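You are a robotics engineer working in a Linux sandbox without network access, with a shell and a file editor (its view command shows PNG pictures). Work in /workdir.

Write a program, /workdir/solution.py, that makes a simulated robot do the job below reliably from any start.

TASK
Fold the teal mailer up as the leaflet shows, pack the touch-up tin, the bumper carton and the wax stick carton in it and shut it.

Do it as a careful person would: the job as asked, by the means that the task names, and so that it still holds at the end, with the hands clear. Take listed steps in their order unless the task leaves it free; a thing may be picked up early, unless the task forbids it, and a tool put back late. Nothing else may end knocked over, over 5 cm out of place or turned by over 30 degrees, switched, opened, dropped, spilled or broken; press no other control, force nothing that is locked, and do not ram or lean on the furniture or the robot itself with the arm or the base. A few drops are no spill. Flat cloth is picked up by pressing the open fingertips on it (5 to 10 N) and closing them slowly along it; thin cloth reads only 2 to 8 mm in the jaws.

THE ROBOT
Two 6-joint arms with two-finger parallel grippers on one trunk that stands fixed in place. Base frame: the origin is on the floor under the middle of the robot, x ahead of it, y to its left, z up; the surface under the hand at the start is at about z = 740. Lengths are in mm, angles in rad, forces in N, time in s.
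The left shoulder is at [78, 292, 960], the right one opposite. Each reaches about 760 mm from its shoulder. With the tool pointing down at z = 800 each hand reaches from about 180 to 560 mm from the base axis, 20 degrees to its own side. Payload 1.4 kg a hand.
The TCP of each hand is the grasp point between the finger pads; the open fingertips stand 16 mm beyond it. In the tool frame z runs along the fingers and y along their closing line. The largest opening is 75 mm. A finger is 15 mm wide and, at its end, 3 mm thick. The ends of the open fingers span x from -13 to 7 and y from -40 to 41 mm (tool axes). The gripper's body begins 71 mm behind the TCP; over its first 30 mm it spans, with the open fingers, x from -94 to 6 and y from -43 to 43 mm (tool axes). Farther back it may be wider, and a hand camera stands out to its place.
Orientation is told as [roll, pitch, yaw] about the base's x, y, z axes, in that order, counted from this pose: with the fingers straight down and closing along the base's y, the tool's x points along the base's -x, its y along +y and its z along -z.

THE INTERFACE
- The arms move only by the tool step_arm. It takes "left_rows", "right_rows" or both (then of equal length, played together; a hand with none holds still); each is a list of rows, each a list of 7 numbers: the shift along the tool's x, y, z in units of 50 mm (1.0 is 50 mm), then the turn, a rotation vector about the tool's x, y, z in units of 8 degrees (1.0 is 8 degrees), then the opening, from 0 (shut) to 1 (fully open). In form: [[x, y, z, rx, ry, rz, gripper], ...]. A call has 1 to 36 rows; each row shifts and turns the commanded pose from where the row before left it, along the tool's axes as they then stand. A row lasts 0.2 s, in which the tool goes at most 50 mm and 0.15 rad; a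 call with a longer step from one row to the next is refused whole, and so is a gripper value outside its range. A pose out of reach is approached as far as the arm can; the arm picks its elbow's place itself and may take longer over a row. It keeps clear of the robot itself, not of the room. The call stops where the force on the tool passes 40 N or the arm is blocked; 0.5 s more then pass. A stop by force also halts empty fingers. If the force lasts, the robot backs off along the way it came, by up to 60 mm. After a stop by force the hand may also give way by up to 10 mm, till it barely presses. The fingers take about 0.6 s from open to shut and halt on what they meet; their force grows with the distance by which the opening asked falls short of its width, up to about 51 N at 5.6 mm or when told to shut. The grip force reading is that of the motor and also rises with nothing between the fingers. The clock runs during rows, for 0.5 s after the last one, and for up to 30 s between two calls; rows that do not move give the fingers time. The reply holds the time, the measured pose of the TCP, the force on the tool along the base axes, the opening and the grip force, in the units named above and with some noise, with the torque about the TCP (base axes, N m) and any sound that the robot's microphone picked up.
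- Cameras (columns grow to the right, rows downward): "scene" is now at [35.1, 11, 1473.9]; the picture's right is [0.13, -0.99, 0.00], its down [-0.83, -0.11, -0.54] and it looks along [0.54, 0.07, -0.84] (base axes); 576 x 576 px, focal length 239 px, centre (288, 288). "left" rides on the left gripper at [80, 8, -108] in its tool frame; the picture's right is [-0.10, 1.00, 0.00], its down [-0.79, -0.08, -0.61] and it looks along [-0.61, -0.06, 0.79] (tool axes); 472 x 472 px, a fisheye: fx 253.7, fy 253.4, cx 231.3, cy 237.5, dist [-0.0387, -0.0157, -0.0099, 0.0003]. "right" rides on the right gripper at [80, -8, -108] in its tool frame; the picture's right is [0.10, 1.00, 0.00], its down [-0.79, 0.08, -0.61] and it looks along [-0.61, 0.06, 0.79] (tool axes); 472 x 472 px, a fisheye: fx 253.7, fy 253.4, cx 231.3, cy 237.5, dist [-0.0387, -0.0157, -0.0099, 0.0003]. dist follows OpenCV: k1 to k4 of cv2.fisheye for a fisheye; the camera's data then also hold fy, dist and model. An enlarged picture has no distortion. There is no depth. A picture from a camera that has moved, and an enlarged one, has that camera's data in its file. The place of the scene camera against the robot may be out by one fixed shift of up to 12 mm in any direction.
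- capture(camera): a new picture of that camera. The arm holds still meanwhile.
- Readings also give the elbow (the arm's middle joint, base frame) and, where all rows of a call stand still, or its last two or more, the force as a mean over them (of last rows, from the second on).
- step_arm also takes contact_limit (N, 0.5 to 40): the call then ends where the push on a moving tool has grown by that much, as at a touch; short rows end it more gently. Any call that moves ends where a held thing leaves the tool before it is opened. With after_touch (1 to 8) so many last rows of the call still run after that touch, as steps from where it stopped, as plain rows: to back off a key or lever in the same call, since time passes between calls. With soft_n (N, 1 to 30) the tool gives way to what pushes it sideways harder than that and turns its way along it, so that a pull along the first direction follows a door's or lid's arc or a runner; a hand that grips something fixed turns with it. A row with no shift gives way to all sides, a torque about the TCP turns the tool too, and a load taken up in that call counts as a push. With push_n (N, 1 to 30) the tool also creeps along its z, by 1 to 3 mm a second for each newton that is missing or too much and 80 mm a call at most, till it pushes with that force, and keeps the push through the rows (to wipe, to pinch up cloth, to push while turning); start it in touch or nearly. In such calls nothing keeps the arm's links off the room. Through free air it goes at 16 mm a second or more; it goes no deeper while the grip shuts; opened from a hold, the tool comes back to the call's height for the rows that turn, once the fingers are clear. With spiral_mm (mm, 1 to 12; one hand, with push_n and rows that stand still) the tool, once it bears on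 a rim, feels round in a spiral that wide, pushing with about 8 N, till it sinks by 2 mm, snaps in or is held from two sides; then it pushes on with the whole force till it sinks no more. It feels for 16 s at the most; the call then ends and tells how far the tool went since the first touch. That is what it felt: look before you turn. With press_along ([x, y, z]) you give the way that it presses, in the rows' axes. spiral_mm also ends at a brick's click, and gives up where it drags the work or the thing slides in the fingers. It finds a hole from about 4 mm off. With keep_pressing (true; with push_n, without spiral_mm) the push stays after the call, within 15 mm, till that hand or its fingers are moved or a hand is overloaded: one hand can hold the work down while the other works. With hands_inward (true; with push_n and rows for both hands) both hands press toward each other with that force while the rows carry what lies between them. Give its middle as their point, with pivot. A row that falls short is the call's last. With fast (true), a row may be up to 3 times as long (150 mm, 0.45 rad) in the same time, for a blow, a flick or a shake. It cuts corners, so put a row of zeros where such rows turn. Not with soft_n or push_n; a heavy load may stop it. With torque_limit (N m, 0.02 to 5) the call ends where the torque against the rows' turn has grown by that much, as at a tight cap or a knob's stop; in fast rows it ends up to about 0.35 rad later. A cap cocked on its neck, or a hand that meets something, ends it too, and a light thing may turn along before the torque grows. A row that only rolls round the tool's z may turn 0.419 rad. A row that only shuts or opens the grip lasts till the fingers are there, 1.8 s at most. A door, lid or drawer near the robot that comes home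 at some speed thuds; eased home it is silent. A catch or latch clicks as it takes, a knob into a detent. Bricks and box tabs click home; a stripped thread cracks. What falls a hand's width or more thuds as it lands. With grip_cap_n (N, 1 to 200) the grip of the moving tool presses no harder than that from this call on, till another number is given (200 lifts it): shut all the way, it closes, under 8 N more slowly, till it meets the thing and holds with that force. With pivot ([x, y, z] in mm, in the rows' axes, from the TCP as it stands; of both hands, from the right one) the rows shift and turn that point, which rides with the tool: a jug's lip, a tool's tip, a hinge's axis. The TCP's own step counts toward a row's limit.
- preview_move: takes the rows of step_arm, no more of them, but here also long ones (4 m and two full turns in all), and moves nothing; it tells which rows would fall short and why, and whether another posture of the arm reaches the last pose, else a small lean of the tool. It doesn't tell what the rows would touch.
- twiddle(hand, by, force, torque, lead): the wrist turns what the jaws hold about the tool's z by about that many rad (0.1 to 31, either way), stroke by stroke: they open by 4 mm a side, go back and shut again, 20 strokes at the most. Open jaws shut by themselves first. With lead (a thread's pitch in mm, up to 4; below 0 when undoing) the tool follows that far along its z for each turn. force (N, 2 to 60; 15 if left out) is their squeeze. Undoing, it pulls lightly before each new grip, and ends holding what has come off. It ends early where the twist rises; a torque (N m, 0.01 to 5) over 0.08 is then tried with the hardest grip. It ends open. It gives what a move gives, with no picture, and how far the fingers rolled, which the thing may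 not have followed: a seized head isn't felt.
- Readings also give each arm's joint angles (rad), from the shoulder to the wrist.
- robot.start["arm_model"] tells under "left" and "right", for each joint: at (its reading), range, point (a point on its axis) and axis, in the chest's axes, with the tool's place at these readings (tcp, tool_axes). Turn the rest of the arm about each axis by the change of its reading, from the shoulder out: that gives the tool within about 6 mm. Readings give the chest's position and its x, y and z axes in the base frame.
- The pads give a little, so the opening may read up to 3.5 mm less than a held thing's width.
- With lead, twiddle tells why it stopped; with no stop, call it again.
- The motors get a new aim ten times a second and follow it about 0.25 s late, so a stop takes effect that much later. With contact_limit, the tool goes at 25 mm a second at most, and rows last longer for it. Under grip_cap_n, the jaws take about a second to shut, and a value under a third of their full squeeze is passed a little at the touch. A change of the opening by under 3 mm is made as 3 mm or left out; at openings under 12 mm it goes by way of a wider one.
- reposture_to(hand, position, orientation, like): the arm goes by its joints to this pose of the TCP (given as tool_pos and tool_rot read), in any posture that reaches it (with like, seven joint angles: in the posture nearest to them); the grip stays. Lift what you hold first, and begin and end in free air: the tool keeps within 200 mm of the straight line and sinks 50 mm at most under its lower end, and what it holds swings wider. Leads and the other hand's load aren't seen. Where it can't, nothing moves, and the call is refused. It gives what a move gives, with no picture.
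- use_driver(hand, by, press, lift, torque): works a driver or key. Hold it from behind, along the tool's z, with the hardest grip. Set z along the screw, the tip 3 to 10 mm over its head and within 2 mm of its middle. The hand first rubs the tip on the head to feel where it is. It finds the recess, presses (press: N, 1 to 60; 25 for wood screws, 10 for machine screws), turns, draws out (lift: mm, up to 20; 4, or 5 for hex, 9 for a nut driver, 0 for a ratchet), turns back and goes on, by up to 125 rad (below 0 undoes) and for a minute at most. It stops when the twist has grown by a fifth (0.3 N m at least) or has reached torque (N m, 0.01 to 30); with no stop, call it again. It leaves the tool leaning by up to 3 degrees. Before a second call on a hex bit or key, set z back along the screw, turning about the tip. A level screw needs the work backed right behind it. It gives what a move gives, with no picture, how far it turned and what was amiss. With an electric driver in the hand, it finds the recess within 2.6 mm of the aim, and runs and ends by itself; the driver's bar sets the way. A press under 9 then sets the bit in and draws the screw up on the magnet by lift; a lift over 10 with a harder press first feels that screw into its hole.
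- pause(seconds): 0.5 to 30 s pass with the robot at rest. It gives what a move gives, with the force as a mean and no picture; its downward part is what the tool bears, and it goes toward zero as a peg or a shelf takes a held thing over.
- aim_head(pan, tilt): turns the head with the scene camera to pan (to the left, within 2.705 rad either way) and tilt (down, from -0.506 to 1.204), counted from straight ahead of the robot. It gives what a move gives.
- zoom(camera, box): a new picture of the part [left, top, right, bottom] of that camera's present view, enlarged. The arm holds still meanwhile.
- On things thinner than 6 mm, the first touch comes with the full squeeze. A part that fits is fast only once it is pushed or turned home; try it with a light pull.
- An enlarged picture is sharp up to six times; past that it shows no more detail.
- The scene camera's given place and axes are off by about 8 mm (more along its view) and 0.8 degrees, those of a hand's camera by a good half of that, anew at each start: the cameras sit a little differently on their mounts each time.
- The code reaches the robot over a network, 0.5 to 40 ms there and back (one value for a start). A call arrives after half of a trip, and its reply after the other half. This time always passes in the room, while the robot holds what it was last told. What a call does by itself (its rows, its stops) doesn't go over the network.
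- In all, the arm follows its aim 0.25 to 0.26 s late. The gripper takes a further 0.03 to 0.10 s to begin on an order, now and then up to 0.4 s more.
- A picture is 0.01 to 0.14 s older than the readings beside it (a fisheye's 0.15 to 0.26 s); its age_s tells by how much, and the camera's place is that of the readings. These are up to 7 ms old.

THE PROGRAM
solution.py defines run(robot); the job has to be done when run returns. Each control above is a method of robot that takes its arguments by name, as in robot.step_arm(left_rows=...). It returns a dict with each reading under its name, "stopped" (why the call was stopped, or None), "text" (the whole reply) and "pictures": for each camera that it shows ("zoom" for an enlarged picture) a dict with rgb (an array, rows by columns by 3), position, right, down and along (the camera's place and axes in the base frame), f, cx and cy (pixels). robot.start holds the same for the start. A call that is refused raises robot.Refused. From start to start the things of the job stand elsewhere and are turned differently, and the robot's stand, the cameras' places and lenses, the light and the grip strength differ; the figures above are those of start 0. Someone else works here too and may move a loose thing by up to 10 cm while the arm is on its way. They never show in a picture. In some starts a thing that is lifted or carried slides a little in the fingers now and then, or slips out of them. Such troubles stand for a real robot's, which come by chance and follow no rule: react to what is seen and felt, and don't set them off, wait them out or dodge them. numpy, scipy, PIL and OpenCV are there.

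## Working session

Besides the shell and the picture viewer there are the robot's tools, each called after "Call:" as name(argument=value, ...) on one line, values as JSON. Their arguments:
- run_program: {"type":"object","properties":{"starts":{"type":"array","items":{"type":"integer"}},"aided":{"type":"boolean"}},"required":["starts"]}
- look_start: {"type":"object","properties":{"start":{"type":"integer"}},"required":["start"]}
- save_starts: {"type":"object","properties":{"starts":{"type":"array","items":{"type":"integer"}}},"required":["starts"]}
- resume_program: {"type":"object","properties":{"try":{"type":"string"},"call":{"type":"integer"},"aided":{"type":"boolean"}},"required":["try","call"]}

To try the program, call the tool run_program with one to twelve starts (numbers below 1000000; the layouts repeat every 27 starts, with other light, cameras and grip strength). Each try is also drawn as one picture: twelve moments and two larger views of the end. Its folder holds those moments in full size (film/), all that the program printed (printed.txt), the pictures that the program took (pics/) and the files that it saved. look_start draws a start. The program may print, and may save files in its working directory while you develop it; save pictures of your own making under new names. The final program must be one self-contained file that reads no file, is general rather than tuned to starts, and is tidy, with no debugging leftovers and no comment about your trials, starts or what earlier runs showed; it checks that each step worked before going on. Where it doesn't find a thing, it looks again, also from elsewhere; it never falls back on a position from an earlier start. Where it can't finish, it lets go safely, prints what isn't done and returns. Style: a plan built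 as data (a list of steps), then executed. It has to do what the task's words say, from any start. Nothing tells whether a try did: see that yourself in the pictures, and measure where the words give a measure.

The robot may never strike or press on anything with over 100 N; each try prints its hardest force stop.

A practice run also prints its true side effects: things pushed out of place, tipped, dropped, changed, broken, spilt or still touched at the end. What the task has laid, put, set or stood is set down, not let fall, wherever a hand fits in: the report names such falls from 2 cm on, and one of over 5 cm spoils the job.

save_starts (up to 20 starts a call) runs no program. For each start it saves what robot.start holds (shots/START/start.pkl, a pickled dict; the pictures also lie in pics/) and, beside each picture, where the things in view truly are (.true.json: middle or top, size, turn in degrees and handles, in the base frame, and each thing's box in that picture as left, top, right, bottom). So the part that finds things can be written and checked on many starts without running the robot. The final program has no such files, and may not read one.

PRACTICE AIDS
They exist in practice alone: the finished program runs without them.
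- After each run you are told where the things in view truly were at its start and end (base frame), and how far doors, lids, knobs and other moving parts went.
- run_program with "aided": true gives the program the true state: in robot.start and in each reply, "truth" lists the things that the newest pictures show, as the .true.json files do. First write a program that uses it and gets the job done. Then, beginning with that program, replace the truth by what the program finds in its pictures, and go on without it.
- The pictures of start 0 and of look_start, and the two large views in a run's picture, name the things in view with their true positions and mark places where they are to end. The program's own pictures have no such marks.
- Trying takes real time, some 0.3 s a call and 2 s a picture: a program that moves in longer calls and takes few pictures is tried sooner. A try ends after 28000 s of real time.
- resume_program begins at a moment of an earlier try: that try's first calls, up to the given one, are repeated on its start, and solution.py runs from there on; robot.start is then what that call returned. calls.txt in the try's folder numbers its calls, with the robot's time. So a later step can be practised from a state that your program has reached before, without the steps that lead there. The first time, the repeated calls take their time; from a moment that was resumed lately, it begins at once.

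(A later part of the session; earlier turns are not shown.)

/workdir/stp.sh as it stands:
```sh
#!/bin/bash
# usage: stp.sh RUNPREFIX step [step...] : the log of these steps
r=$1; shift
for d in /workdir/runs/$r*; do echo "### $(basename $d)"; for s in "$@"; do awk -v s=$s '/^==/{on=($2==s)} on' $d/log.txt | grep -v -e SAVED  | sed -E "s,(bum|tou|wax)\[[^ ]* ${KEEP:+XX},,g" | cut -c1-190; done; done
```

```bash
cd /workdir && ls && ./stp.sh 132_start94 13 14 15 16 | cut -c1-260 | head -120
```

```text
balls.npy
base.py
bot.py
card.py
clr.py
coll.pkl
dev.py
ed.py
find.py
geo.py
go.sh
last.sh
lid.sh
mont.py
mount.py
near.py
old
pics
plan.py
runs
shots
sol.py
solution.py
src
start0
steps.py
stp.sh
sum.sh
tc.py
things.py
tops.sh
track.py
### 132_start94
== 13 lift the left side off the table
[249] change_hold:3  | l [227,-24,193] e[-3,6,3] g0
[250] release:1 m[405,6]-92 | r [88,1,84] e[-1,1,3] g29
[251] change_hold:6  | l [230,-31,193] e[0,-1,3] g0
[252] take:2  | r [92,-24,106] e[0,-1,1] g0
[253] see r take:3 223 0.85  [-2.3  2.9  0.4]
[254] take:4  | r [69,-21,23] e[1,-2,-1] g0
[255] see r take:5 120 0.8  [ 0.1  1.1 -0.1]
[256] take:6  | r [63,-20,9] e[1,-2,1] g0
[257] take:10  | r [62,-22,1] e[2,-4,-1] g0
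[258] lift_edge:18  | l [256,-5,88] e[0,0,-1] g75
[259] lift_edge:20  | l [260,-8,17] e[0,-3,-1] g75
[260] see l lift_edge:21 154 0.82  [-2.4 -1.3  1.3] front:80/84
[261] lift_edge:29  | l [255,-8,2] e[0,-3,2] g75
[262] lift_edge:31  | l [242,-8,2] e[-6,-3,2] g75
[263] lift_edge:32  | l [243,-8,2] e[-5,-3,2] g75
[264] lift_edge:35 li=9 lt=9 | l [240,-7,23] e[-5,-2,1] g75
[265] lift_edge:35 li=19 lt=15 | l [231,-7,40] e[-6,-2,0] g70
[266] lift_edge:35 li=44 | l [211,-7,54] e[-12,-2,0] g60
[268] lift_edge:43 li=21 lt=3 | l [255,-5,36] e[1,0,0] g73
[269] lift_edge:20  | l [261,-7,39] e[1,-2,0] g73
[270] see l lift_edge:21 141 0.81  [-0.3  2.2 -0.1] lt:0/3 li:25/21
[271] lift_edge:24  | l [267,-4,102] e[-1,1,3] g73
== 14 stand the back wall upright
[272] straighten:9  | l [166,106,120] e[-3,2,10] g0
[273] see l straighten:10 195 0.83  [3.1 7.  2.2] lbe:84/87 back:70/74 lt:0/3 front:82/84 li:24/21
[274] straighten:15 back=86 lw=9 m[423,-6]-104t1 | l [95,102,89] e[17,-3,-22] g0
[275] straighten:16 back=91 lw=7 m[423,-6]-104t4 ro=4 | l [90,93,104] e[12,3,-12] g0
[276] straighten:16 back=92 lw=14 m[422,-6]-103t6 ro=6 | l [88,83,110] e[10,5,-8] g0
[277] straighten:16 lw=26 m[421,-6]-103t8 ro=8 | l [84,73,118] e[6,7,-1] g0
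[278] straighten:16 lw=37 m[421,-6]-103t9 | l [80,65,121] e[2,-1,2] g0
[279] straighten:17 back=80 lo=1 lw=18 m[421,-5]-103 ro=1 | l [173,90,114] e[5,-3,-1] g0
[280] see l straighten:18 44 0.15 REJECTED [0. 0. 0.] back:88/80 front:82/84 li:24/20 lw:0/18
[281] see l straighten:18 50 0.16 REJECTED [0. 0. 0.] back:88/80 front:82/84 li:24/20 lw:0/18
TROUBLE 14 the mailer is not as expected
RECOVER
[282] withdraw:8  | l [264,501,174] e[2,-5,-1] g0
[283] withdraw:8 m[418,-7]-103 | r [90,376,109] e[-1,1,1] g0
[284] let_go:14  | l [429,209,211] e[-1,-1,1] g0
[286] let_go:14  | r [431,210,211] e[1,0,1] g0
[288] survey:2  | l [429,209,211] e[-1,-1,1] g0 | r [431,210,211] e[1,0,1] g0
[291] locate_mailer:9  | l [184,358,179] e[0,0,-1] g75 | r [215,357,178] e[-1,-1,-2] g75
[293] see l locate_mailer:15 234 0.94  [-2.6 10.7 -0.4] li:24/20 lw:0/18
[293] see r locate_mailer:15 188 0.85  [ 1.5 -3.2  1.2] li:24/20 lw:0/18 rbe:87/92 rfe:86/90
rescan lt:0>3/3 rfe:86>86/90 rbe:87>87/92
[295] see l locate_mailer:15 233 0.94  [ 0.4 -0.4 -0.1] lw:0/18 rbe:87/92 rfe:86/90
[295] see r locate_mailer:15 189 0.85  [ 0.5 -0.6  0.7] lw:0/18 rbe:87/92 rfe:86/90
[295] find tin (array([514. , 399.4]), -8) [508, 403, 751]65
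[295] find wax (array([ 663. , -197.7]), -174) [659, -190, 749]-174
[295] find bum (array([ 569.2, -316.9]), -1) [567, -310, 750]179
[296] drag:17  | l [191,441,32] e[0,-2,-3] g0 | r [199,349,33] e[1,-2,-2] g0
[297] see l drag:19 218 0.87  [-0.5 -1.2 -1.9] lw:0/18 rbe:87/92 rfe:86/90
[298] see r drag:19 112 0.9  [-2.4  1.5 -0.9] lw:0/18 rbe:87/92 rfe:86/90
[299] drag:20 li=5 lo=-2 lt=-3 m[418,-7]-103t1 | l [189,441,5] e[-1,-4,3] g0 | r [201,346,3] e[1,-4,1] g0
[300] drag:21 m[405,2]-94t1 | l [199,390,5] e[-1,9,3] g0 | r [202,368,3] e[2,-13,1] g0
[301] drag:28 m[408,3]-92t1 | l [199,387,5] e[-1,6,3] g0 | r [201,376,3] e[1,-5,1] g0
[302] drag:28 m[410,4]-90t1 | l [200,380,5] e[0,-1,3] g0 | r [200,389,3] e[0,8,1] g0
[303] drag:28 m[411,5]-90t1 | l [200,380,5] e[0,-1,3] g0 | r [200,390,3] e[0,9,1] g0
[304] drag:28  | l [200,380,5] e[0,-1,3] g0 | r [199,390,3] e[-1,9,1] g0
[305] drag:29 li=12 lo=-0 lt=1 m[410,5]-90 | l [199,382,73] e[-1,1,3] g0 | r [201,382,71] e[1,1,1] g0
[306] see l drag:32 125 0.66  [-2.2 -6.8 -0. ] li:23/12 lw:0/18 rbe:87/91 rfe:86/90
[307] see r drag:33 114 0.59 REJECTED [0. 0. 0.] li:23/12 lw:0/18 rbe:87/91 rfe:86/90
[308] see r drag:33 115 0.6  [-1.1  6.  -1. ] li:23/12 lw:0/18 rbe:87/91 rfe:86/90
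[309] drag:17  | l [201,388,33] e[-1,-2,-2] g0 | r [199,387,33] e[0,-2,-2] g0
[310] see l drag:19 108 0.82  [-1.3  1.6 -0.8] lt:-2/1 li:23/12 lw:0/18 rbe:87/91 rfe:86/90
[311] see r drag:19 116 0.77  [-0.7  1.2  0.2] lt:-2/1 li:23/12 lw:0/18 rbe:87/91 rfe:86/90
[312] drag:20 li=4 lo=-1 lt=-3 | l [203,386,4] e[1,-4,2] g0 | r [199,383,2] e[1,-6,0] g0
[313] drag:21 m[410,5]-89 | l [201,383,5] e[1,2,3] g0 | r [199,381,3] e[-1,0,1] g0
[314] drag:29 li=11 lo=-0 lt=1 m[408,5]-89 | l [199,381,72] e[-1,0,2] g0 | r [199,382,71] e[-1,1,1] g0
[315] see l drag:32 141 0.79  [-0.1 -3.7 -0. ] lt:-5/1 li:23/11 lw:0/18 rbe:87/91 rfe:86/90
[316] see r drag:33 147 0.59 REJECTED [0. 0. 0.] lt:-5/1 li:23/11 lw:0/18 rbe:87/91 rfe:86/90
[317] see r drag:33 115 0.65  [ 3.  -1.  -0.2] lt:-5/1 li:23/11 lw:0/18 rbe:87/91 rfe:86/90
[318] change_hold:6  | l [231,-29,191] e[1,1,1] g0 | r [232,-28,192] e[2,2,2] g0
recovered lt:-5/1 li:23/11 lw:0/18 rbe:87/91 rfe:86/90
== 14 stand the back wall upright
[319] change_hold:6  | l [230,-29,192] e[0,1,2] g0 | r [231,-29,192] e[1,1,2] g0
[320] take:2 back=82 | r [92,-25,104] e[0,-2,-1] g0
[321] see r take:3 196 0.81  [-0.7  0.6  0.1] lt:-5/1 li:23/11 lw:0/18
[322] take:4  | r [69,-21,22] e[2,-2,-2] g0
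[323] see r take:5 122 0.81  [ 0.5  0.8 -0. ] lt:-5/1 li:23/11 lw:0/18
[324] take:6  | r [63,-20,8] e[2,-1,0] g0
[325] take:10  | r [63,-21,1] e[3,-3,-1] g0
[326] straighten:9  | l [163,92,116] e[-5,-2,0] g0
[327] see l straighten:10 201 0.78  [ 0.1 -1.7 -0.6] back:81/82 lt:-5/1 front:84/84 li:23/11 lw:0/18
[328] straighten:15 lid=-1 | l [76,82,118] e[-2,-2,1] g0
[329] straighten:16 back=84 m[409,5]-89 | l [77,73,117] e[-1,-3,-1] g0
[330] straighten:16 back=87 | l [78,68,120] e[0,-2,1] g0
[331] straighten:16 back=88 | l [78,65,120] e[0,-1,0] g0
[332] straighten:16  | l [78,65,120] e[0,-1,0] g0
[333] straighten:17  | l [171,93,115] e[3,1,-1] g0
[334] see l straighten:18 175 0.73  [-0.6  0.7  0.4] back:87/88 lt:-5/1 front:84/84 li:23/11 lw:0/18
[335] straighten:20  | l [216,92,116] e[3,0,0] g0
== 15 stand the front wall upright
[336] straighten:9  | l [139,-101,82] e[-1,-3,-1] g0
[337] see l straighten:10 202 0.81  [1.5 0.5 0.3] back:87/88 lt:-6/1 front:84/84 li:23/11 lw:0/18
[338] straighten:15  | l [92,-92,48] e[2,-3,-1] g0
[339] straighten:16 front=87 | l [91,-82,49] e[1,2,0] g0
[340] straighten:16 front=88 | l [91,-81,49] e[1,1,0] g0
[341] straighten:16  | l [91,-81,49] e[1,0,0] g0
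[342] straighten:16  | l [91,-81,49] e[1,0,0] g0
[343] straighten:17  | l [140,-99,84] e[0,0,1] g0
[344] see l straighten:18 191 0.8  [-1.5  0.1 -0.2] back:87/88 lt:-6/1 front:88/88 li:23/11 lw:0/18
[345] straighten:20  | l [214,-98,133] e[-1,1,0] g0
== 16 roll the left side wall and latch it
[346] turn_side:34  | l [255,-10,23] e[-2,-2,-1] g0
[349] turn_side:35  | l [256,-8,8] e[-1,0,0] g0
[350] turn_side:36 li=32 lo=6 lt=11 | l [189,-9,9] e[1,-1,-1] g0
[351] turn_side:42 li=29 lo=13 | l [186,-5,24] e[-2,3,4] g0
[352] turn_side:42 li=21 lo=25 lt=7 | l [180,-7,39] e[-2,1,2] g0
[353] turn_side:42 lo=39 | l [169,-10,56] e[-1,-2,0] g0
[354] turn_side:42 lo=54 | l [153,-11,71] e[-1,-3,-1] g0
[355] turn_side:42 back=86 li=3 lo=68 lt=-1 lw=21 | l [140,-10,78] e[3,-2,-3] g7
[356] turn_side:42 back=83 li=-17 lo=79 lt=-3 lw=28 | l [126,-9,81] e[5,-1,-6] g15
[357] turn_side:42 back=75 lbe=89 li=-21 lo=88 lt=-8 lw=50 | l [112,-8,80] e[7,0,-7] g26
[358] turn_side:42 back=72 lbe=92 lfe=113 li=-24 lo=91 lt=-3 lw=60 m[413,2]-92 | l [101,0,77] e[9,8,-8] g31
[359] turn_side:42 m[413,1]-92 | l [100,0,78] e[11,8,-4] g31
[360] turn_side:42 lfe=117 lt=1 lw=65 | l [99,0,78] e[13,8,-1] g31
[361] turn_side:42 back=70 lbe=94 lfe=139 li=-22 lt=5 lw=71 m[414,0]-92 | l [96,0,78] e[12,8,3] g31
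[362] turn_side:42 lbe=96 lfe=148 li=-21 lo=92 lt=8 lw=76 m[414,-1]-92 | l [95,0,78] e[12,8,7] g31
```

```bash
cd /workdir && cat src/5_folding.py
```

```text
# ---- Holding the mailer ----

READY = Way((230, -30, 190), aim(300, 30, 180))
ASIDE = Way((430, 210, 210), aim(270, 10, 60))  # over the desk, out of the head camera's way


class Anchor:
    """A hand that presses the mailer onto the table. Spreading its fingers props the walls up from inside."""

    def __init__(self, hand, at, R, gap, force=22, approach=90, spread=None, height=0):
        self.hand, self.at, self.R, self.gap = hand, vec(*at, height), R, gap
        self.force, self.approach, self.spread = force, approach, spread
        self.roll = 0

    def over(self, height, back=0, **more):
        R = rotation(np.cross(self.R[:, 1], (0, 0, self.roll * DEG))) @ self.R
        return Way(self.at + (0, 0, height) - back * R[:, 2], R, **more)

    def pressing(self, share=1, against=(0, 0, 0)):
        return self.over(2, force=(.4 * against[0], -.4 * against[1], -self.force * share))

    def take(self, bot):
        self.roll = 0
        bot.go(self.hand, self.over(0, self.approach, gap=self.gap), settle=2)
        bot.look(self.hand)
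        bot.go(self.hand, self.over(0, 25), settle=2)
        bot.observe(self.hand, bot.view(self.hand), moved=1)
        bot.go(self.hand, self.over(3, 6, step=8), settle=0)
        if self.spread:
            bot.go(self.hand, self.over(8, gap=self.spread, step=2), settle=2, trim=1)
            bot.angles.update({wall: min(bot.angles[wall], 85) for wall in ('front', 'back')})
        bot.go(self.hand, self.over(2, step=3), *[self.pressing(t * t) for t in sweep(.2, 1, 8)])
        if self.gap >= 50:
            self.level(bot)

    def level(self, bot):
        """Rolls the hand until both fingers bear alike; round a single one the mailer would turn."""
        arm = bot.arms[self.hand]
        first = arm.off_centre()
        for _ in range(7):
            if abs(first) < 8 or first * arm.off_centre() < 0:
                break
            self.roll += .45 * np.sign(first)
            bot.go(self.hand, self.pressing(), settle=2)

    def release(self, bot):
        bot.go(self.hand, *[self.pressing(t * t) for t in np.linspace(.8, .2, 5)], self.over(6),
               self.over(10, gap=self.gap, step=2), self.over(0, self.approach))


def tuck_way(bot, gap, back=0, down=0, step=25, **creases):
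    """The fingers round the tuck flap."""
    X = fold({**bot.angles, **creases})['tuck']
    y, z = X[:3, 2], -X[:3, :3] @ (*cos_sin(50), 0)
    return Way(apply(X, (50, 251, 0)) - back * z, np.c_[np.cross(y, z), y, z], gap, (0, 0, -down),
               creases=creases, step=step)


class LidHold:
    """A hand that takes the upright tuck flap between its fingers and bears down on it."""

    def __init__(self, hand):
        self.hand = hand

    def take(self, bot):
        bot.go(self.hand, Way((150, -70, 170), aim(325, 28, 150), 50), settle=2)
        bot.look(self.hand, {'lid': 3, 'tuck': 3}, moved=3)
        bot.go(self.hand, tuck_way(bot, 50, 120), tuck_way(bot, 50), tuck_way(bot, 14), trim=3)
        bot.go(self.hand, tuck_way(bot, 0), settle=4)
        if bot.arms[self.hand].gap < .5:
            raise Trouble('the tuck flap is not between the fingers')
        bot.go(self.hand, tuck_way(bot, 0, down=3), tuck_way(bot, 0, down=6))

    def release(self, bot):
        bot.go(self.hand, tuck_way(bot, 0), tuck_way(bot, 20), tuck_way(bot, 40), tuck_way(bot, 40, 110))


def change_hold(bot, hold):
    """Ends the present hold, brings both hands to their sides of the mailer and takes the new hold."""
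    if bot.hold:
        bot.go(OTHER[bot.hold.hand], READY, settle=0)
        bot.hold.release(bot)
    if bot.site is not None and at_site(bot):
        bot.go('both', READY, settle=0)
    bot.hold = hold
    if hold:
        hold.take(bot)


def braced(bot, hand, *ways, **how):
    """Moves a hand while the one that holds the mailer down, if any, pushes back against it."""
    holding = {bot.hold.hand: [bot.hold.pressing(against=way.force) for way in ways]} if bot.hold else {}
    bot.move({hand: ways, **holding}, **how)


def firmly(bot, hand, ways, extra=(0, 0, 0), most=(5, 5, 5)):
    """Goes through waypoints one by one, leaning harder on whatever holds the hand back; gives that extra force."""
    for way in ways:
        way.force = way.force + extra
        braced(bot, hand, way, settle=0)
        if norm(bot.miss(hand)) > 20:
            raise Trouble('the card does not give way')
        extra = np.clip(extra - .15 * bot.miss(hand), -vec(*most), most)
    return extra


# ---- Raising the walls ----

EDGES = {'wing': (152.5, 186, 0), 'inner': (247.5, -5, 0)}


def edge_height(bot, hand, panel):
    return apply(bot.shape(hand, panel), EDGES[panel])[2] - HALF_CARD


def lift_edge(bot, hand, panel, goal, top, tilt=0):
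    """Bends a flat wing or inner wall up to the angle `top`, and further, until its edge rests `goal` over the table.

    The inner face of an open finger bears on the edge and keeps pushing along the panel while it swings up.
    """
    edge, loose = vec(*EDGES[panel]), {panel: 12}
    radius = edge[0] - (92.4 if panel == 'wing' else 177.2)
    bending = 1.05 * np.ptp(CORNERS[f'right {panel}'][:, 1]) / radius  # the force at which the crease gives
    moved = 2

    def way(angle, beyond=0, above=0, push=0, bend=0, down=0, deep=0, **more):
        c, s = cos_sin(angle)
        along, across = vec(c, 0, s), vec(-s, 0, c)
        at = edge + (-radius, 0, above - 1 + min(angle / 5, 2)) + (radius + beyond) * along
        R = aim(270, 8 + deep, 180) @ turn('y', -np.interp(angle, (10, 40), (0, tilt)))
        gap = np.interp(angle, (20, 60), (OPEN, 55))
        return Way(at, R, gap, bend * across - push * along - (0, 0, down), (3, -gap / 2, 16 - deep), **more)

    bot.go(hand, way(0, 9, 90))
    for _ in range(6):
        bot.go(hand, way(0, 12, 19 + edge_height(bot, hand, panel)), settle=2)
        bot.look(hand, loose if panel == 'wing' else {**loose, 'outer': 3, 'top': 3}, moved)
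        height, moved = edge_height(bot, hand, panel), 2
        if height > goal:
            bot.go(hand, way(0, 20, 100))
            return
        now = max(math.asin(height / radius) / DEG, 0)
        down, deep = (4, 0) if now < 3 else (0, min(height, 9))
        push = 8 if deep < 5 else 5
        bot.go(hand, way(now, 7, 8, deep=deep, step=7), way(now, 7, down=down / 2, deep=deep, step=3),
               way(now, 7, down=down, deep=deep), trim=0 if down else 2)
        braced(bot, hand, *[way(now, 7 - 7 * t, 0, (push + .75 * down) * t, 0, down, deep) for t in sweep(0, 1, 8)])
        braced(bot, hand, way(now, 0, 0, push + down / 2, 0, down / 2, deep), way(now, 0, 0, push, 0, down / 4, deep),
               settle=0)
        for low, high in itertools.pairwise(np.linspace(now, top, math.ceil((top - now) / 24) + 1)):
            braced(bot, hand, *[way(a, 0, 0, push, bending * min((a - now) / 15, 1), 0, deep, step=4,
                                    creases={panel: a}) for a in sweep(low, high, 4)], settle=0)
            if bot.miss(hand)[::2] @ cos_sin(high) < -18:  # the finger has slipped over the edge
                moved = 5
                break
        else:
            bot.wait(2)
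            top += 4
        braced(bot, hand, way(high, 0, 0, 4, bending, deep=deep), way(high, deep=deep),
               way(high, 10 + deep, deep=deep, step=8),
               way(high / 2, 14 + deep, deep=deep, creases={panel: max(now, (high - 12) / 2)}))
    raise Trouble('the edge would not come up')


def wing_way(back, out=24, below=0, gap=0, force=0, base=0, wing=33, **more):
    """The fingers round the lid's raised wing; `base` is how far the base stands up from the front crease."""
    give, crease = min(back / 3, 5), vec(0, -56.4, HALF_CARD)
    X = pose(turn('x', base), crease) @ pose(p=-crease)
    X = X @ fold({'back': back - give, 'lid': give, 'right wing': wing})['right wing']
    y, z = X[:3, 2], -X[:3, :3] @ (*cos_sin(np.interp(back + base, (0, 30, 100), (-15, 5, 45))), 0)
    return Way(apply(X, (92.4 + out, 186, -HALF_CARD - below)), np.c_[np.cross(y, z), y, z], gap, y * force,
               (3, -max(gap, 3) / 2, 16), **more)


def take_wing(bot, hand):
    """Slips a finger under the raised wing and pinches it lightly."""
    back = bot.angles['back']
    bot.go(hand, wing_way(back, 110, 0, 40, wing=45), wing_way(back, 85, 14, 40), settle=2)
    bot.look(hand, {'wing': 8, 'back': 6} if back > 5 else {'wing': 8})
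    back = bot.angles['back'] + bot.angles['lid']
    room, droop = min(back / 3, 10), 60 * math.sin(max(33 - bot.angle(hand, 'wing'), 0) * DEG)
    bot.go(hand, wing_way(back, 68, 8 + room + droop, 40, step=8), trim=2)
    bot.go(hand, wing_way(back, 40, 6 + room, 40, step=6),
           *[wing_way(back, 24, 3 + room * t, gap, step=4) for t, gap in ((1, 40), (.6, 26), (.1, 12))])
    bot.go(hand, wing_way(back), settle=6, grip_cap_n=12)
    if bot.arms[hand].gap < 1:
        raise Trouble('the wing is not between the fingers')


def leave_wing(bot, hand, back, base=0):
    bot.go(hand, wing_way(back, 24, 6, 20, base=base), wing_way(back, 24, 12, 36, base=base), settle=2, grip_cap_n=200)
    bot.go(hand, wing_way(back, 100, 14, 40, base=base, creases={'wing': 32}), settle=2)


def raise_back(bot, hand, top=104):
    """Swings the lid and the back wall up by a wing of the lid."""
    take_wing(bot, hand)
    bot.go(hand, *[wing_way(a, force=2, step=10, creases={'back': a, 'wing': 33})
                   for a in sweep(bot.angles['back'], top, 15)])
    bot.wait(3)
    bot.go(hand, *[wing_way(a, creases={'back': a}) for a in sweep(top, .47 * top, 5)])
    leave_wing(bot, hand, .47 * top)
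    bot.look(hand, {'back': 10, 'lid': 6, 'wing': 8})


def raise_front(bot, hand, top=60):
    """Swings the rest of the blank up round the front wall, which is held flat; laid down again, that stands up."""
    take_wing(bot, hand)
    back, rest = bot.angles['back'], .4 * top
    for low, high in ((0, 25), (25, top)):
        bot.go(hand, *[wing_way(back - min(a / 3, 6), force=1.5, base=a, step=10) for a in sweep(low, high, 6)])
    bot.wait(4)
    bot.go(hand, *[wing_way(back + 4, base=a) for a in sweep(top, rest, 3)])
    leave_wing(bot, hand, back + 4, rest)
    bot.hold.release(bot)
    bot.hold, bot.angles['front'] = None, rest
    bot.look(OTHER[hand], {'front': 10, 'back': 6}, moved=6)


def back_way(angle, clear=0, u=78, **more):
    """A shut finger behind the lid, when the back wall has this angle."""
    radius, (c, s), off = np.interp(angle, (0, 40, 120, 150), (128, 120, 120, 105)), cos_sin(angle), clear + 5
    yaw = np.interp(angle, (0, 15, 50, 90, 150), (-22, -18, -5, 5, 0))
    at = u, 56.5 + radius * c + off * s, max(5, radius * s - off * c)
    return Way(at, turn('z', yaw) @ aim(270, 56, 180), 0, **more)


def press_wall(bot, hand, wall, u, R):
    """Presses a wall that lies folded over the base down hard, so that its crease sets at a right angle."""
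    sign = 1 if wall == 'back' else -1

    def way(angle, force):
        c, s = cos_sin(angle)
        at = u, sign * (56.4 + 57 * c + 4.5 * s), 57 * s - 4.5 * c
        return Way(at, R, 0, (0, -sign * min(.6 * force, 4), -force))

    def reached():
        _, v, z = bot.where(hand)
        return math.atan2(z - HALF_CARD - 3, sign * v - 56.4) / DEG

    bot.go(hand, *map(way, np.linspace(141, 150, 12), np.linspace(3, 23, 12)), settle=10)
    for force in (25.5, 26.5, 28, 30):
        bot.go(hand, way(152, force), settle=12)
        if reached() > 165:
            break
    bot.wait(3)
    bot.angles.update({f'{h} {wall} ear': np.interp(reached(), (145, 154, 166), (0, -15, -41)) for h in HANDS})
    bot.go(hand, *[way(152, force * t) for t in (.8, .6, .4, .2)], way(145, 0))


def crease_back(bot, hand):
    """A shut finger bends the back wall over by the lid, then slides down onto the wall and presses it."""
    def way(angle, radius, u, R, force=0):
        c, s = cos_sin(angle)
        return Way((u, 56.5 + radius * c + 5 * s, radius * s - 5 * c), R, 0, (0, -s * force, c * force),
                   creases={'back': angle}, step=12)

    over = ((114, 115, 78, aim(295, 45, 195)), (131, 100, 62, aim(305, 30, 215)),
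            (139, 80, 48, aim(310, 18, 208)), (142, 60, 40, aim(310, 14, 205)))
    bot.go(hand, back_way(bot.angles['back'], 15, 200), back_way(bot.angles['back'], 15, 170), settle=2)
    bot.look(hand, {'back': 8})
    now = bot.angles['back']
    bot.go(hand, back_way(now, 15))
    bot.go(hand, *[back_way(a, creases={'back': a}) for a in sweep(now, 100, 5)])
    for angle, radius, u, R in over:
        bot.go(hand, way(angle, radius, u, R, 2 * (radius > 90)), settle=0)
    press_wall(bot, hand, 'back', u, R)
    bot.go(hand, *[way(angle - 5, *rest) for angle, *rest in over[::-1]], back_way(100, creases={'back': 96}),
           back_way(84), back_way(84, 0, 180), settle=2)
    bot.look(hand, {'back': 10, 'lid': 6, 'left back ear': 12, 'right back ear': 12})


def push_wing(bot, hand, out, goal):
    """Pushes on a wing of the lid from in front, `out` from its crease, until the creases have the angles `goal`."""
    def way(share, clear=0, aside=0, **more):
        creases = {name: now[name] + (angle - now[name]) * share for name, angle in goal.items()}
        at = apply(bot.shape(hand, 'wing', **creases), (92.4 + out, 186, HALF_CARD + 4 + clear))
        return Way(at + (aside, 0, 0), aim(350, 48, 112), 0, creases=creases, **more)

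    now = {name: bot.angle(hand, name) for name in goal}
    bot.go(hand, way(0, 25, 70), way(0, 22), settle=2)
    bot.look(hand, {'back': 4, 'lid': 3, 'wing': 6})
    now = {name: bot.angle(hand, name) for name in goal}
    bot.go(hand, way(0, 4), *[way(t, step=8) for t in sweep(0, 1, 4)], settle=5)
    bot.go(hand, way(.5, step=10), way(0, 15), settle=2)
    bot.angles.update(sided(hand, way(.7).creases))
    bot.look(hand, {'back': 8, 'lid': 5, 'wing': 12})


def crease_front(bot, hand, u=-48):
    """A shut finger takes the raised front wall by its edge, near the holding hand, bends it over and presses it."""
    def way(angle, clear=0, force=0, **more):
        (c, s), (cos, sin), off = cos_sin(angle), cos_sin(max(angle, 90)), clear + 4.5
        R = aim(350, np.interp(angle, (60, 140), (14, 25)), np.interp(angle, (60, 140), (150, 133)))
        at = u, -56.4 - 69 * c + 12 * cos - off * sin, max(69 * s - 12 * sin - off * cos, 4)
        return Way(at, R, 0, (0, force * s, force * c), **more)

    first = way(bot.angles['front'], 8)
    bot.go(hand, first.moved((0, 0, 90)), first.moved((0, 0, 30)), settle=2)
    bot.look(hand, {'front': 8})
    now = bot.angles['front']
    bot.go(hand, way(now, 8, step=8), way(now))
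    for goal in (90, 115, 140):
        if (now := bot.angles['front']) < goal:
            braced(bot, hand, *[way(a, force=3, step=10, creases={'front': a}) for a in sweep(now, goal, 6)], settle=0)
        if norm(bot.miss(hand)) > 9:  # the push has turned the mailer
            bot.wait(.5)
            bot.observe(hand, bot.view(hand), {'front': 8}, moved=8)
    press_wall(bot, hand, 'front', u, way(140).R)
    braced(bot, hand, *[way(a, creases={'front': max(a, 96)}) for a in sweep(145, 82, 5)])
    bot.go(hand, way(82, 5).moved((0, 0, 60)), settle=2)
    bot.look(hand, {'front': 8, 'left front ear': 12, 'right front ear': 12})


def straighten(bot, hand, wall):
    """Pushes the front or the back wall upright from outside; any further, and it would bar the inner wall's way."""
    def way(angle, clear=0, away=0, force=0, **more):
        if wall == 'back':
            return back_way(angle, clear, 78 + .9 * away, force=(0, -force, 0), **more)
        R, at = aim(270, 56, 180), vec(90, -77.5 - 69 * cos_sin(angle)[0] - clear, 49)
        return Way(at - away * R[:, 2], R, 0, (0, force, 0), **more)

    near, top = (100, 88) if wall == 'back' else (60, 87)
    bot.go(hand, way(bot.angles[wall], 14, 150), way(bot.angles[wall], 14, near), settle=2)
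    bot.look(hand, {wall: 6})
    for _ in range(3):
        now = bot.angles[wall]
        if now > 86.5:
            break
        bot.go(hand, way(now, 14), way(now, 3, step=6))
        firmly(bot, hand, [way(a, force=1, creases={wall: min(a, 88)}) for a in (*sweep(now, top, 3), top)])
        bot.go(hand, way(top), way(80, 10, step=6), way(80, 10, near), settle=2)
        bot.look(hand, {wall: 6})
        top += 88.5 - bot.angles[wall]
    bot.go(hand, way(80, 10, 150))


# ---- Ears, wings and side walls ----

Flap = namedtuple('Flap', 'crease v radii aims clear top force pushes_from loose')
LOW_AIMS = ((275, 58, 178), (270, 58, 172), (270, 58, 165), (275, 58, 170))
HIGH_AIMS = ((280, 58, 180), (272, 58, 148), (270, 56, 110), (270, 54, 100))
FLAPS = {'front ear': Flap(100, -78.4, (44, 33, 42), LOW_AIMS, 12, 155, 1.2, 100, {'front': 4}),
         'back ear': Flap(100, 85.4, (44, 33, 42), HIGH_AIMS, 12, 155, 1.2, 100, {'back': 4}),
         'wing': Flap(92.4, 186, (46, 38, 46), HIGH_AIMS, 14, 160, 2, 15, {'lid': 3})}


def fold_flap(bot, hand, name):
    """A shut finger sweeps an ear or a wing round its crease, far enough that it springs back to a right angle."""
    flap = FLAPS[name]

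    def way(angle, clear=0, back=0, force=0, **more):
        X = bot.shape(hand, name, **{name: angle})
        R = aim(*[np.interp(angle, (0, 45, 90, 150), values) for values in zip(*flap.aims)])
        off = HALF_CARD + 4 + clear + np.interp(angle, (-45, 0), (8, 0))
        at = apply(X, (flap.crease + np.interp(angle, (0, 90, 140), flap.radii), flap.v, -off))
        return Way(at - back * R[:, 2], R, 0, X[:3, 2] * force, **more)

    now = bot.angle(hand, name)
    bot.go(hand, way(now, flap.clear, 130), way(now, flap.clear, 55), settle=2)
    bot.look(hand, {name: 6, **flap.loose})
    now, rest = bot.angle(hand, name), .575 * flap.top
    bot.go(hand, way(now, 12, step=12))
    stops = [now] + [a for a in (min(now + 50, 50), 95) if a > now + 5] + [flap.top]
    for low, high in itertools.pairwise(stops):
        bot.go(hand, *[way(a, force=flap.force * (a > flap.pushes_from), step=8, creases={name: a})
                       for a in sweep(low, high, 5)])
    bot.wait(3)
    bot.go(hand, *[way(a, step=10, creases={name: max(a, rest)}) for a in sweep(flap.top, rest - 10, 5)],
           way(rest - 10, 6, 40), way(rest - 10, 6, 70), settle=2)
    bot.look(hand, {name: 10, **flap.loose})


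def turn_side(bot, hand, v):
    """Raises a side wall; one finger then holds it up while the other turns the inner wall over the ears."""
    def creases(outer, bend):
        top = np.interp(bend, (40, 55, 125, 140), (8, 15, 80, 88))
        return {'outer': outer, 'top': top, 'inner': bend - top}

    def point(outer, bend, along, off=0):
        return apply(bot.shape(hand, 'inner', **creases(outer, bend)), (179.2 + along, v, -HALF_CARD - off))

    def way(at, lean=57, gap=0, inward=0, down=0, **more):
        return Way(at, turn('y', lean) @ aim(270, 30, 90), gap, (-inward, 0, -down), (2, gap / 2, 16), **more)

    def rising(outer, along, gap, bend=40):
        inward, up = 2.5 * cos_sin(65 - outer)
        return way(point(outer, bend, along, 1), 57, gap, inward, -up, step=8, creases=creases(outer, bend))

    def turning(bend, along):
        at = point(90, bend, along)
        span = at - (104.8, v, min(np.interp(bend, (55, 125), (60, 54)), at[2]))  # from the finger on the outer wall
        inward, down = (np.interp(bend, (55, 90, 125, 150, 180), x) for x in ((6.5, 4.5, 2.5, 1, 0), (3, 7, 6.5, 4, 2)))
        return way(at, math.atan2(span[2], -span[0]) / DEG, norm(span) + np.interp(bend, (115, 137), (4, 0)),
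                   inward, down, step=8, creases=creases(90, bend))

    def embracing(outer):
        at = apply(bot.shape(hand, 'outer', outer=outer), (157, v, -HALF_CARD))
        return way(at + turn('y', 57) @ (-OPEN, 0, 0), 57, OPEN, 2, step=8, creases={'outer': outer})

    outer, bend = bot.angle(hand, 'outer'), bot.angle(hand, 'top') + bot.angle(hand, 'inner')
    rises = [rising(*x) for x in ((8, 12, 0), (20, 12, 0), (35, 12, 0), (50, 12, 0), (63, 12, 6), (74, 12, 16),
                                  (83, 12, 26, 48)) if x[0] > min(outer, 60) - 10]
    turns = [turning(*x) for x in ((55, 12), (70, 12), (81, 13), (92, 14), (103, 15), (114, 16), (125, 17), (135, 22),
                                   (139, 33), (140, 45), (141, 48), (153, 48), (163, 48)) if x[0] > min(bend, 125) - 10]
    if outer < 15:  # under the raised edge
        u, _, z = apply(bot.shape(hand, 'inner'), EDGES['inner'])
        bot.go(hand, way((290, v, 90)), way((max(u, 230) + 12, v, 24), step=15), settle=2)
        bot.go(hand, way((max(u, 230) + 12, v, 7.5), step=4), trim=3)
        bot.go(hand, way((max(u - z / 2, 200), v, 8), step=5), way(point(0, 50, 30, 1), step=5),
               way(point(0, 50, 12, 1), step=5))
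    else:  # up to a wall that has sprung half open
        if bend > 80:
            rises = [embracing(angle) for angle in np.linspace(outer - 8, 88, 5)]
        bot.go(hand, rises[0].moved((70, 0, 70)), rises[0].moved((45, 0, 0)), rises[0].moved((0, 0, 0), 6))
    firmly(bot, hand, turns, firmly(bot, hand, rises))


def roll_side(bot, hand, v=-8):
    """Rolls a side wall over the ears, pinches its two layers and wipes down them until both tabs have clicked."""
    def way(z, gap, down=0, u=100, **more):
        return Way((u, v, z), aim(270, 30, 90), gap, (0, 0, -down), **more)

    if bot.angle(hand, 'outer') > 80 and bot.angle(hand, 'top') + bot.angle(hand, 'inner') > 150:
        bot.go(hand, way(110, 50).moved((0, -40, 0)), way(75, 50, u=92), way(28, 50, u=92, step=8))
    else:
        bot.clicks = 0
        turn_side(bot, hand, v)
    bot.go(hand, way(28, 20, u=98, step=3), way(30, 0), settle=8, grip_cap_n=28)
    for grip in (8, 11, 14):
        bot.go(hand, way(30, 14, step=3), settle=3, grip_cap_n=200)
        bot.go(hand, way(30, 0), settle=8, grip_cap_n=grip)
        for z, down in ((26, 5), (22, 10), (19, 14), (18, 17)):
            bot.go(hand, way(z, 0, down, step=2), settle=4)
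            if bot.clicks > 1 or bot.where(hand)[2] < 17:
                break
        z = bot.where(hand)[2]
        bot.go(hand, *[way(z, 0, down * t) for t in (.75, .5, .25, 0)], settle=2)
        bot.go(hand, way(z, 16), settle=3)
        if bot.clicks > 1:
            bot.latched.add(hand)
            bot.angles.update(bot.fast())
            break
    bot.go(hand, way(28, 24, u=99), settle=2, grip_cap_n=200)
    bot.go(hand, way(100, 24, u=99).moved((0, -40, 0)), settle=2)


# ---- Shutting the lid ----

def straddle_way(bot, lid, tuck, clear=0, force=(0, 0, 0), lean=36):
    """The open fingers astride the corner between lid and tuck flap; the deeper they sit, the more the flap bends."""
    X, gap = fold({**bot.angles, 'lid': lid, 'tuck': tuck})['tuck'], np.interp(tuck, (90, 112), (57, 48)) + clear
    R = turn('x', np.clip(lid - 15, -6, 34)) @ aim(0, np.interp(lid, (10, 55), (lean, 30)), 180)
    return Way(apply(X, (0, 283, -HALF_CARD - clear)), R, gap, force, (2, -np.sign(R[1, 1]) * gap / 2, 16),
               {'lid': lid, 'tuck': tuck}, 6)


def lid_way(bot, lid, tilt=5, gap=70, force=0, clear=0):
    """The rear one of the open fingers on the lid."""
    X, R = fold({**bot.angles, 'lid': lid})['lid'], turn('x', tilt) @ aim(0, 28, 180)
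    tip = 2, np.sign(R[1, 1]) * gap / 2, 16
    return Way(apply(X, (0, 195, -HALF_CARD - clear)), R, gap, X[:3, 2] * force, tip, {'lid': lid}, 5)


def tucked_in(bot):
    """Whether the tuck flap's end lies behind the front wall."""
    _, v, z = apply(fold(bot.angles)['tuck'], (0, 298, 0))
    return v > -62 and z < 64


def over_box(bot, hand):
    return bot.where(hand)[0] < 60


def look_at_lid(bot, hand):
    """Looks at the lid and the tuck flap from the side, wherever they have sprung to."""
    bot.go(hand, Way((175, -45, 150), aim(340, 45, 170), 50), settle=2)
    bot.angles = rescan([bot.view(hand)], bot.mailer, bot.angles, ['lid'])
    if bot.angles['lid'] < 60:  # nothing holds the flap
        bot.angles['tuck'] = np.clip(bot.angles['tuck'], 58 * (bot.angles['lid'] > 25), 58)
    bot.look(hand, {'lid': 6, 'tuck': 10}, moved=5)


def straddle(bot, hand):
    """Comes down astride the bent tuck flap and bears on it."""
    over = straddle_way(bot, bot.angles['lid'], bot.angles['tuck'], 8, lean=46)
    bot.go(hand, over.moved((150, 0, 45)), over.moved((0, 0, 32)), settle=2)
    bot.look(hand, {'lid': 5, 'tuck': 5}, enough=.4)  # the lid shows only edge on
    lid, tuck = bot.angles['lid'], bot.angles['tuck']
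    bot.go(hand, straddle_way(bot, lid, tuck, 8), straddle_way(bot, lid, tuck, 3), trim=2)
    bot.go(hand, straddle_way(bot, lid, tuck, force=turn('x', lid) @ (0, 0, -4)), settle=2, grip_cap_n=12)
    bot.go(hand, straddle_way(bot, lid, tuck + 4, force=turn('x', lid) @ (0, 1.5, -5)), settle=2)


def bend_tuck(bot, hand):
    """The hand that holds the tuck flap bends it and hands it to the other."""
    lid = max(bot.angles['lid'], 0) + 2
    for tuck in sweep(bot.angles['tuck'], np.clip(90 - lid, 66, 82), 4):
        way = tuck_way(bot, 0, down=5, step=8, lid=max(min(lid, 5), lid - 4), tuck=tuck)
        way.force[1] = .5
        bot.go(hand, way)
        if norm(bot.miss(hand)) > 22:
            raise Trouble('the tuck flap does not bend')
    straddle(bot, OTHER[hand])
    bot.go(hand, tuck_way(bot, 0), tuck_way(bot, 28), settle=3)
    out = tuck_way(bot, 28, 42, step=10)
    bot.go(hand, out, out.moved((75, 0, 10), 15), out.moved((130, 0, 30)), READY)
    bot.hold = None


def tuck_in(bot, hand, clearing=113):
    """Bends the tuck flap until it clears the front wall, and swings the lid down, with a look after each stage."""
    def way(lid, tuck, propping=False):
        wedged = 0 if propping else np.clip((tuck - 90) / 20, 0, 1)
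        _, push, up = turn('x', lid) @ (0, 1.5 - 3 * wedged, 1.5 * wedged - 4)
        spared = max(push, 0) * (wedged > .75)  # or the box would slide
        return straddle_way(bot, lid, tuck, force=(0, push - spared, up - spared / 2))

    if not over_box(bot, hand):  # a lid that has sprung half open passes the push on to the box
        change_hold(bot, Anchor(OTHER[hand], (99, -8), aim(0, 52, 180), 60, force=18, height=72))
        straddle(bot, hand)
    aimed, extra = clearing - 3, (0, 0, 0)
    for stage in range(18):
        seen = bot.observe(hand, bot.view(hand), {'lid': 5, 'tuck': 5}, moved=3, enough=.25)
        lid, tuck = bot.angles['lid'], bot.angles['tuck']
        if seen and tucked_in(bot):
            break
        if not seen or tuck < np.interp(lid, (55, 62), (55, 95)):
            raise Trouble('the tuck flap has slipped from the fingers')
        if stage and tuck > 95 and lid < 56:
            aimed += np.interp(tuck - clearing, (-8, 2, 12), (4, -1, -10))
        if tuck < clearing - 5 and lid < 56:
            goal = min(aimed, tuck + 28)
            path = zip(sweep(lid, min(lid + 3, 44), 5), [*sweep(tuck, goal, 4), goal], [lid > 30] * 5)
        else:
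            path = [(angle, aimed) for angle in sweep(lid, lid + np.clip(64 - lid, 4, 15), 4)]
        extra = firmly(bot, hand, [way(*each) for each in path], extra, most=(1, 1, 5))
    else:
        raise Trouble('the tuck flap would not go in')
    bot.go(hand, lid_way(bot, 66, 28, 54, 5), lid_way(bot, 70, 15, 70, 5), settle=2, grip_cap_n=200)
    bot.angles['tuck'] = 106
    if bot.hold:
        bot.hold.release(bot)
        bot.hold = None


def press_home(bot, hand):
    """A finger presses the lid shut; then both hands leave the box, to see that it stays so."""
    now = bot.angles['lid']
    if not over_box(bot, hand):
        over = lid_way(bot, now, clear=50)
        bot.go(hand, over.moved((120, 0, 20)), over.moved((0, 0, 0)), lid_way(bot, now, clear=5))
    for lid, force in ((max(now, 76), 5), (max(now, 84), 5), (90, 6), (92, 7)):
        bot.go(hand, lid_way(bot, lid, force=force), settle=3)
    bot.wait(3)
    bot.go(hand, lid_way(bot, 90, force=4), *[lid_way(bot, 90, clear=x) for x in (0, 10, 60)], settle=3)
    bot.angles['tuck'] = 88
    change_hold(bot, None)
    bot.wait(8)
    look_at_lid(bot, hand)
```

```bash
cd /workdir && ls runs | tail -14; ls runs/132_start94 | head -30; ./stp.sh 132_start94 9 10 11 12 | cut -c1-200 | head -80
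```

```text
130_start73
131_start73
132_start83
132_start84
132_start85
132_start86
132_start87
132_start88
132_start89
132_start90
132_start91
132_start92
132_start93
132_start94
0.ck
1.ck
10.ck
11.ck
12.ck
13.ck
14.ck
15.ck
2.ck
3.ck
4.ck
5.ck
6.ck
7.ck
8.ck
9.ck
calls.txt
f008b.jpg
f008t.jpg
f008w.jpg
f034b.jpg
f036b.jpg
f040b.jpg
f042b.jpg
f052b.jpg
f061b.jpg
f061t.jpg
f061w.jpg
f295b.jpg
f295t.jpg
### 132_start94
== 9 fold the right back ear in
[191] change_hold:3  | r [232,-27,190] e[2,3,0] g0 off-28 Fl30
[192] release:1  | l [238,2,93] e[1,0,3] g70
[193] change_hold:6  | r [231,-30,192] e[1,0,2] g0
[194] take:2  | l [90,-2,80] e[1,-2,-1] g30
[195] see l take:3 213 0.96  [ 0.5  0.  -1.1]
[196] take:4 lbe=-41 m[405,6]-91 | l [60,0,21] e[0,0,-2] g30
[197] see l take:5 133 0.93  [ 1.5 -2.7 -0.6]
[198] take:6 back=81 lbe=-40 m[406,7]-91 | l [53,0,9] e[0,0,0] g30
[200] take:8 back=80 front=86 m[405,6]-91 rbe=-42 | l [48,2,9] e[-2,2,1] g75
[201] take:10 back=81 lid=-4 | l [52,-2,0] e[2,-2,-2] g74
[202] fold_flap:12  | r [156,107,51] e[-4,-3,1] g0
[203] see r fold_flap:13 195 0.71  [ 1.5 -1.3  1.1] back:78/81 lid:1/-4
[204] fold_flap:15  | r [115,107,22] e[-1,-2,2] g0
[205] fold_flap:18 rbe=11 | r [143,60,32] e[0,-2,2] g0
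[206] fold_flap:18 rbe=87 | r [106,25,35] e[4,-4,-2] g0
[207] fold_flap:18 rbe=160 | r [63,40,37] e[-2,0,3] g0
[209] fold_flap:21 rbe=92 | r [146,-19,76] e[0,0,1] g0
[210] see r fold_flap:23 256 0.79  [-2.1  1.   1.2] back:78/81 lid:1/-4
== 10 fold the right front ear in
[211] fold_flap:12  | r [164,-110,50] e[0,-3,1] g0
[212] see r fold_flap:13 220 0.88  [1.9 1.4 0.9] back:77/81 lid:1/-4
[213] fold_flap:15 front=83 rfe=-56 | r [119,-128,24] e[2,-23,4] g0
[214] fold_flap:18 front=85 rfe=21 | r [143,-58,27] e[0,-2,4] g0
[215] fold_flap:18 rfe=85 | r [105,-25,25] e[3,-2,-1] g0
[216] fold_flap:18 front=84 rfe=158 | r [64,-38,26] e[-1,-3,1] g0
[218] fold_flap:21 rfe=91 | r [175,-39,65] e[-1,1,2] g0
[219] see r fold_flap:23 295 0.91  [-1.6 -1.5 -0.9] back:78/81 lid:1/-4
== 11 fold the left back ear in
[220] change_hold:3  | r [226,-24,193] e[-4,6,3] g0
[221] release:1 back=80 lbe=-38 lid=-2 m[406,6]-92 | l [90,1,84] e[0,1,4] g30
[222] change_hold:6  | r [230,-30,193] e[0,0,3] g0
[223] take:2  | r [90,-5,78] e[1,-5,-2] g30
[224] see r take:3 207 0.81  [2.1 1.2 0.9] lbe:-41/-38
[225] take:4  | r [60,-1,23] e[-1,-1,1] g30
[226] see r take:5 144 0.82  [ 0.9  0.4 -0. ] lbe:-41/-38
[227] take:6  | r [53,-2,9] e[1,-2,0] g30
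[229] take:8  | r [52,1,8] e[2,1,0] g75
[230] take:10 front=83 | r [55,-4,-1] e[5,-4,-3] g75
[231] fold_flap:12  | l [161,105,47] e[-2,-4,-3] g0
[232] see l fold_flap:13 212 0.92  [-1.8 -3.3  0.4]
[233] fold_flap:15  | l [121,108,28] e[0,1,7] g0
[234] fold_flap:18 lbe=14 | l [144,57,32] e[1,0,1] g0
[235] fold_flap:18 lbe=85 | l [107,27,35] e[4,-2,-2] g0
[236] fold_flap:18 back=72 lbe=152 | l [64,41,37] e[-1,1,3] g0
[238] fold_flap:21 lbe=87 | l [146,-20,77] e[0,0,2] g0
[239] see l fold_flap:23 223 0.81  [-1.8 -1.   1.1]
== 12 fold the left front ear in
[240] fold_flap:12  | l [163,-110,47] e[-1,-2,1] g0
[241] see l fold_flap:13 125 0.78  [1.2 2.3 1.2]
[242] fold_flap:15 back=73 lfe=-60 | l [115,-131,23] e[-1,-24,6] g0
[243] fold_flap:18 lfe=21 | l [144,-59,26] e[1,-1,3] g0
[244] fold_flap:18 lfe=84 | l [105,-25,27] e[3,0,-1] g0
[245] fold_flap:18 lfe=158 | l [64,-40,26] e[0,-3,0] g0
[247] fold_flap:21 lfe=91 | l [176,-42,66] e[1,-1,2] g0
[248] see l fold_flap:23 200 0.87  [-1.2 -1.4 -0. ]
```

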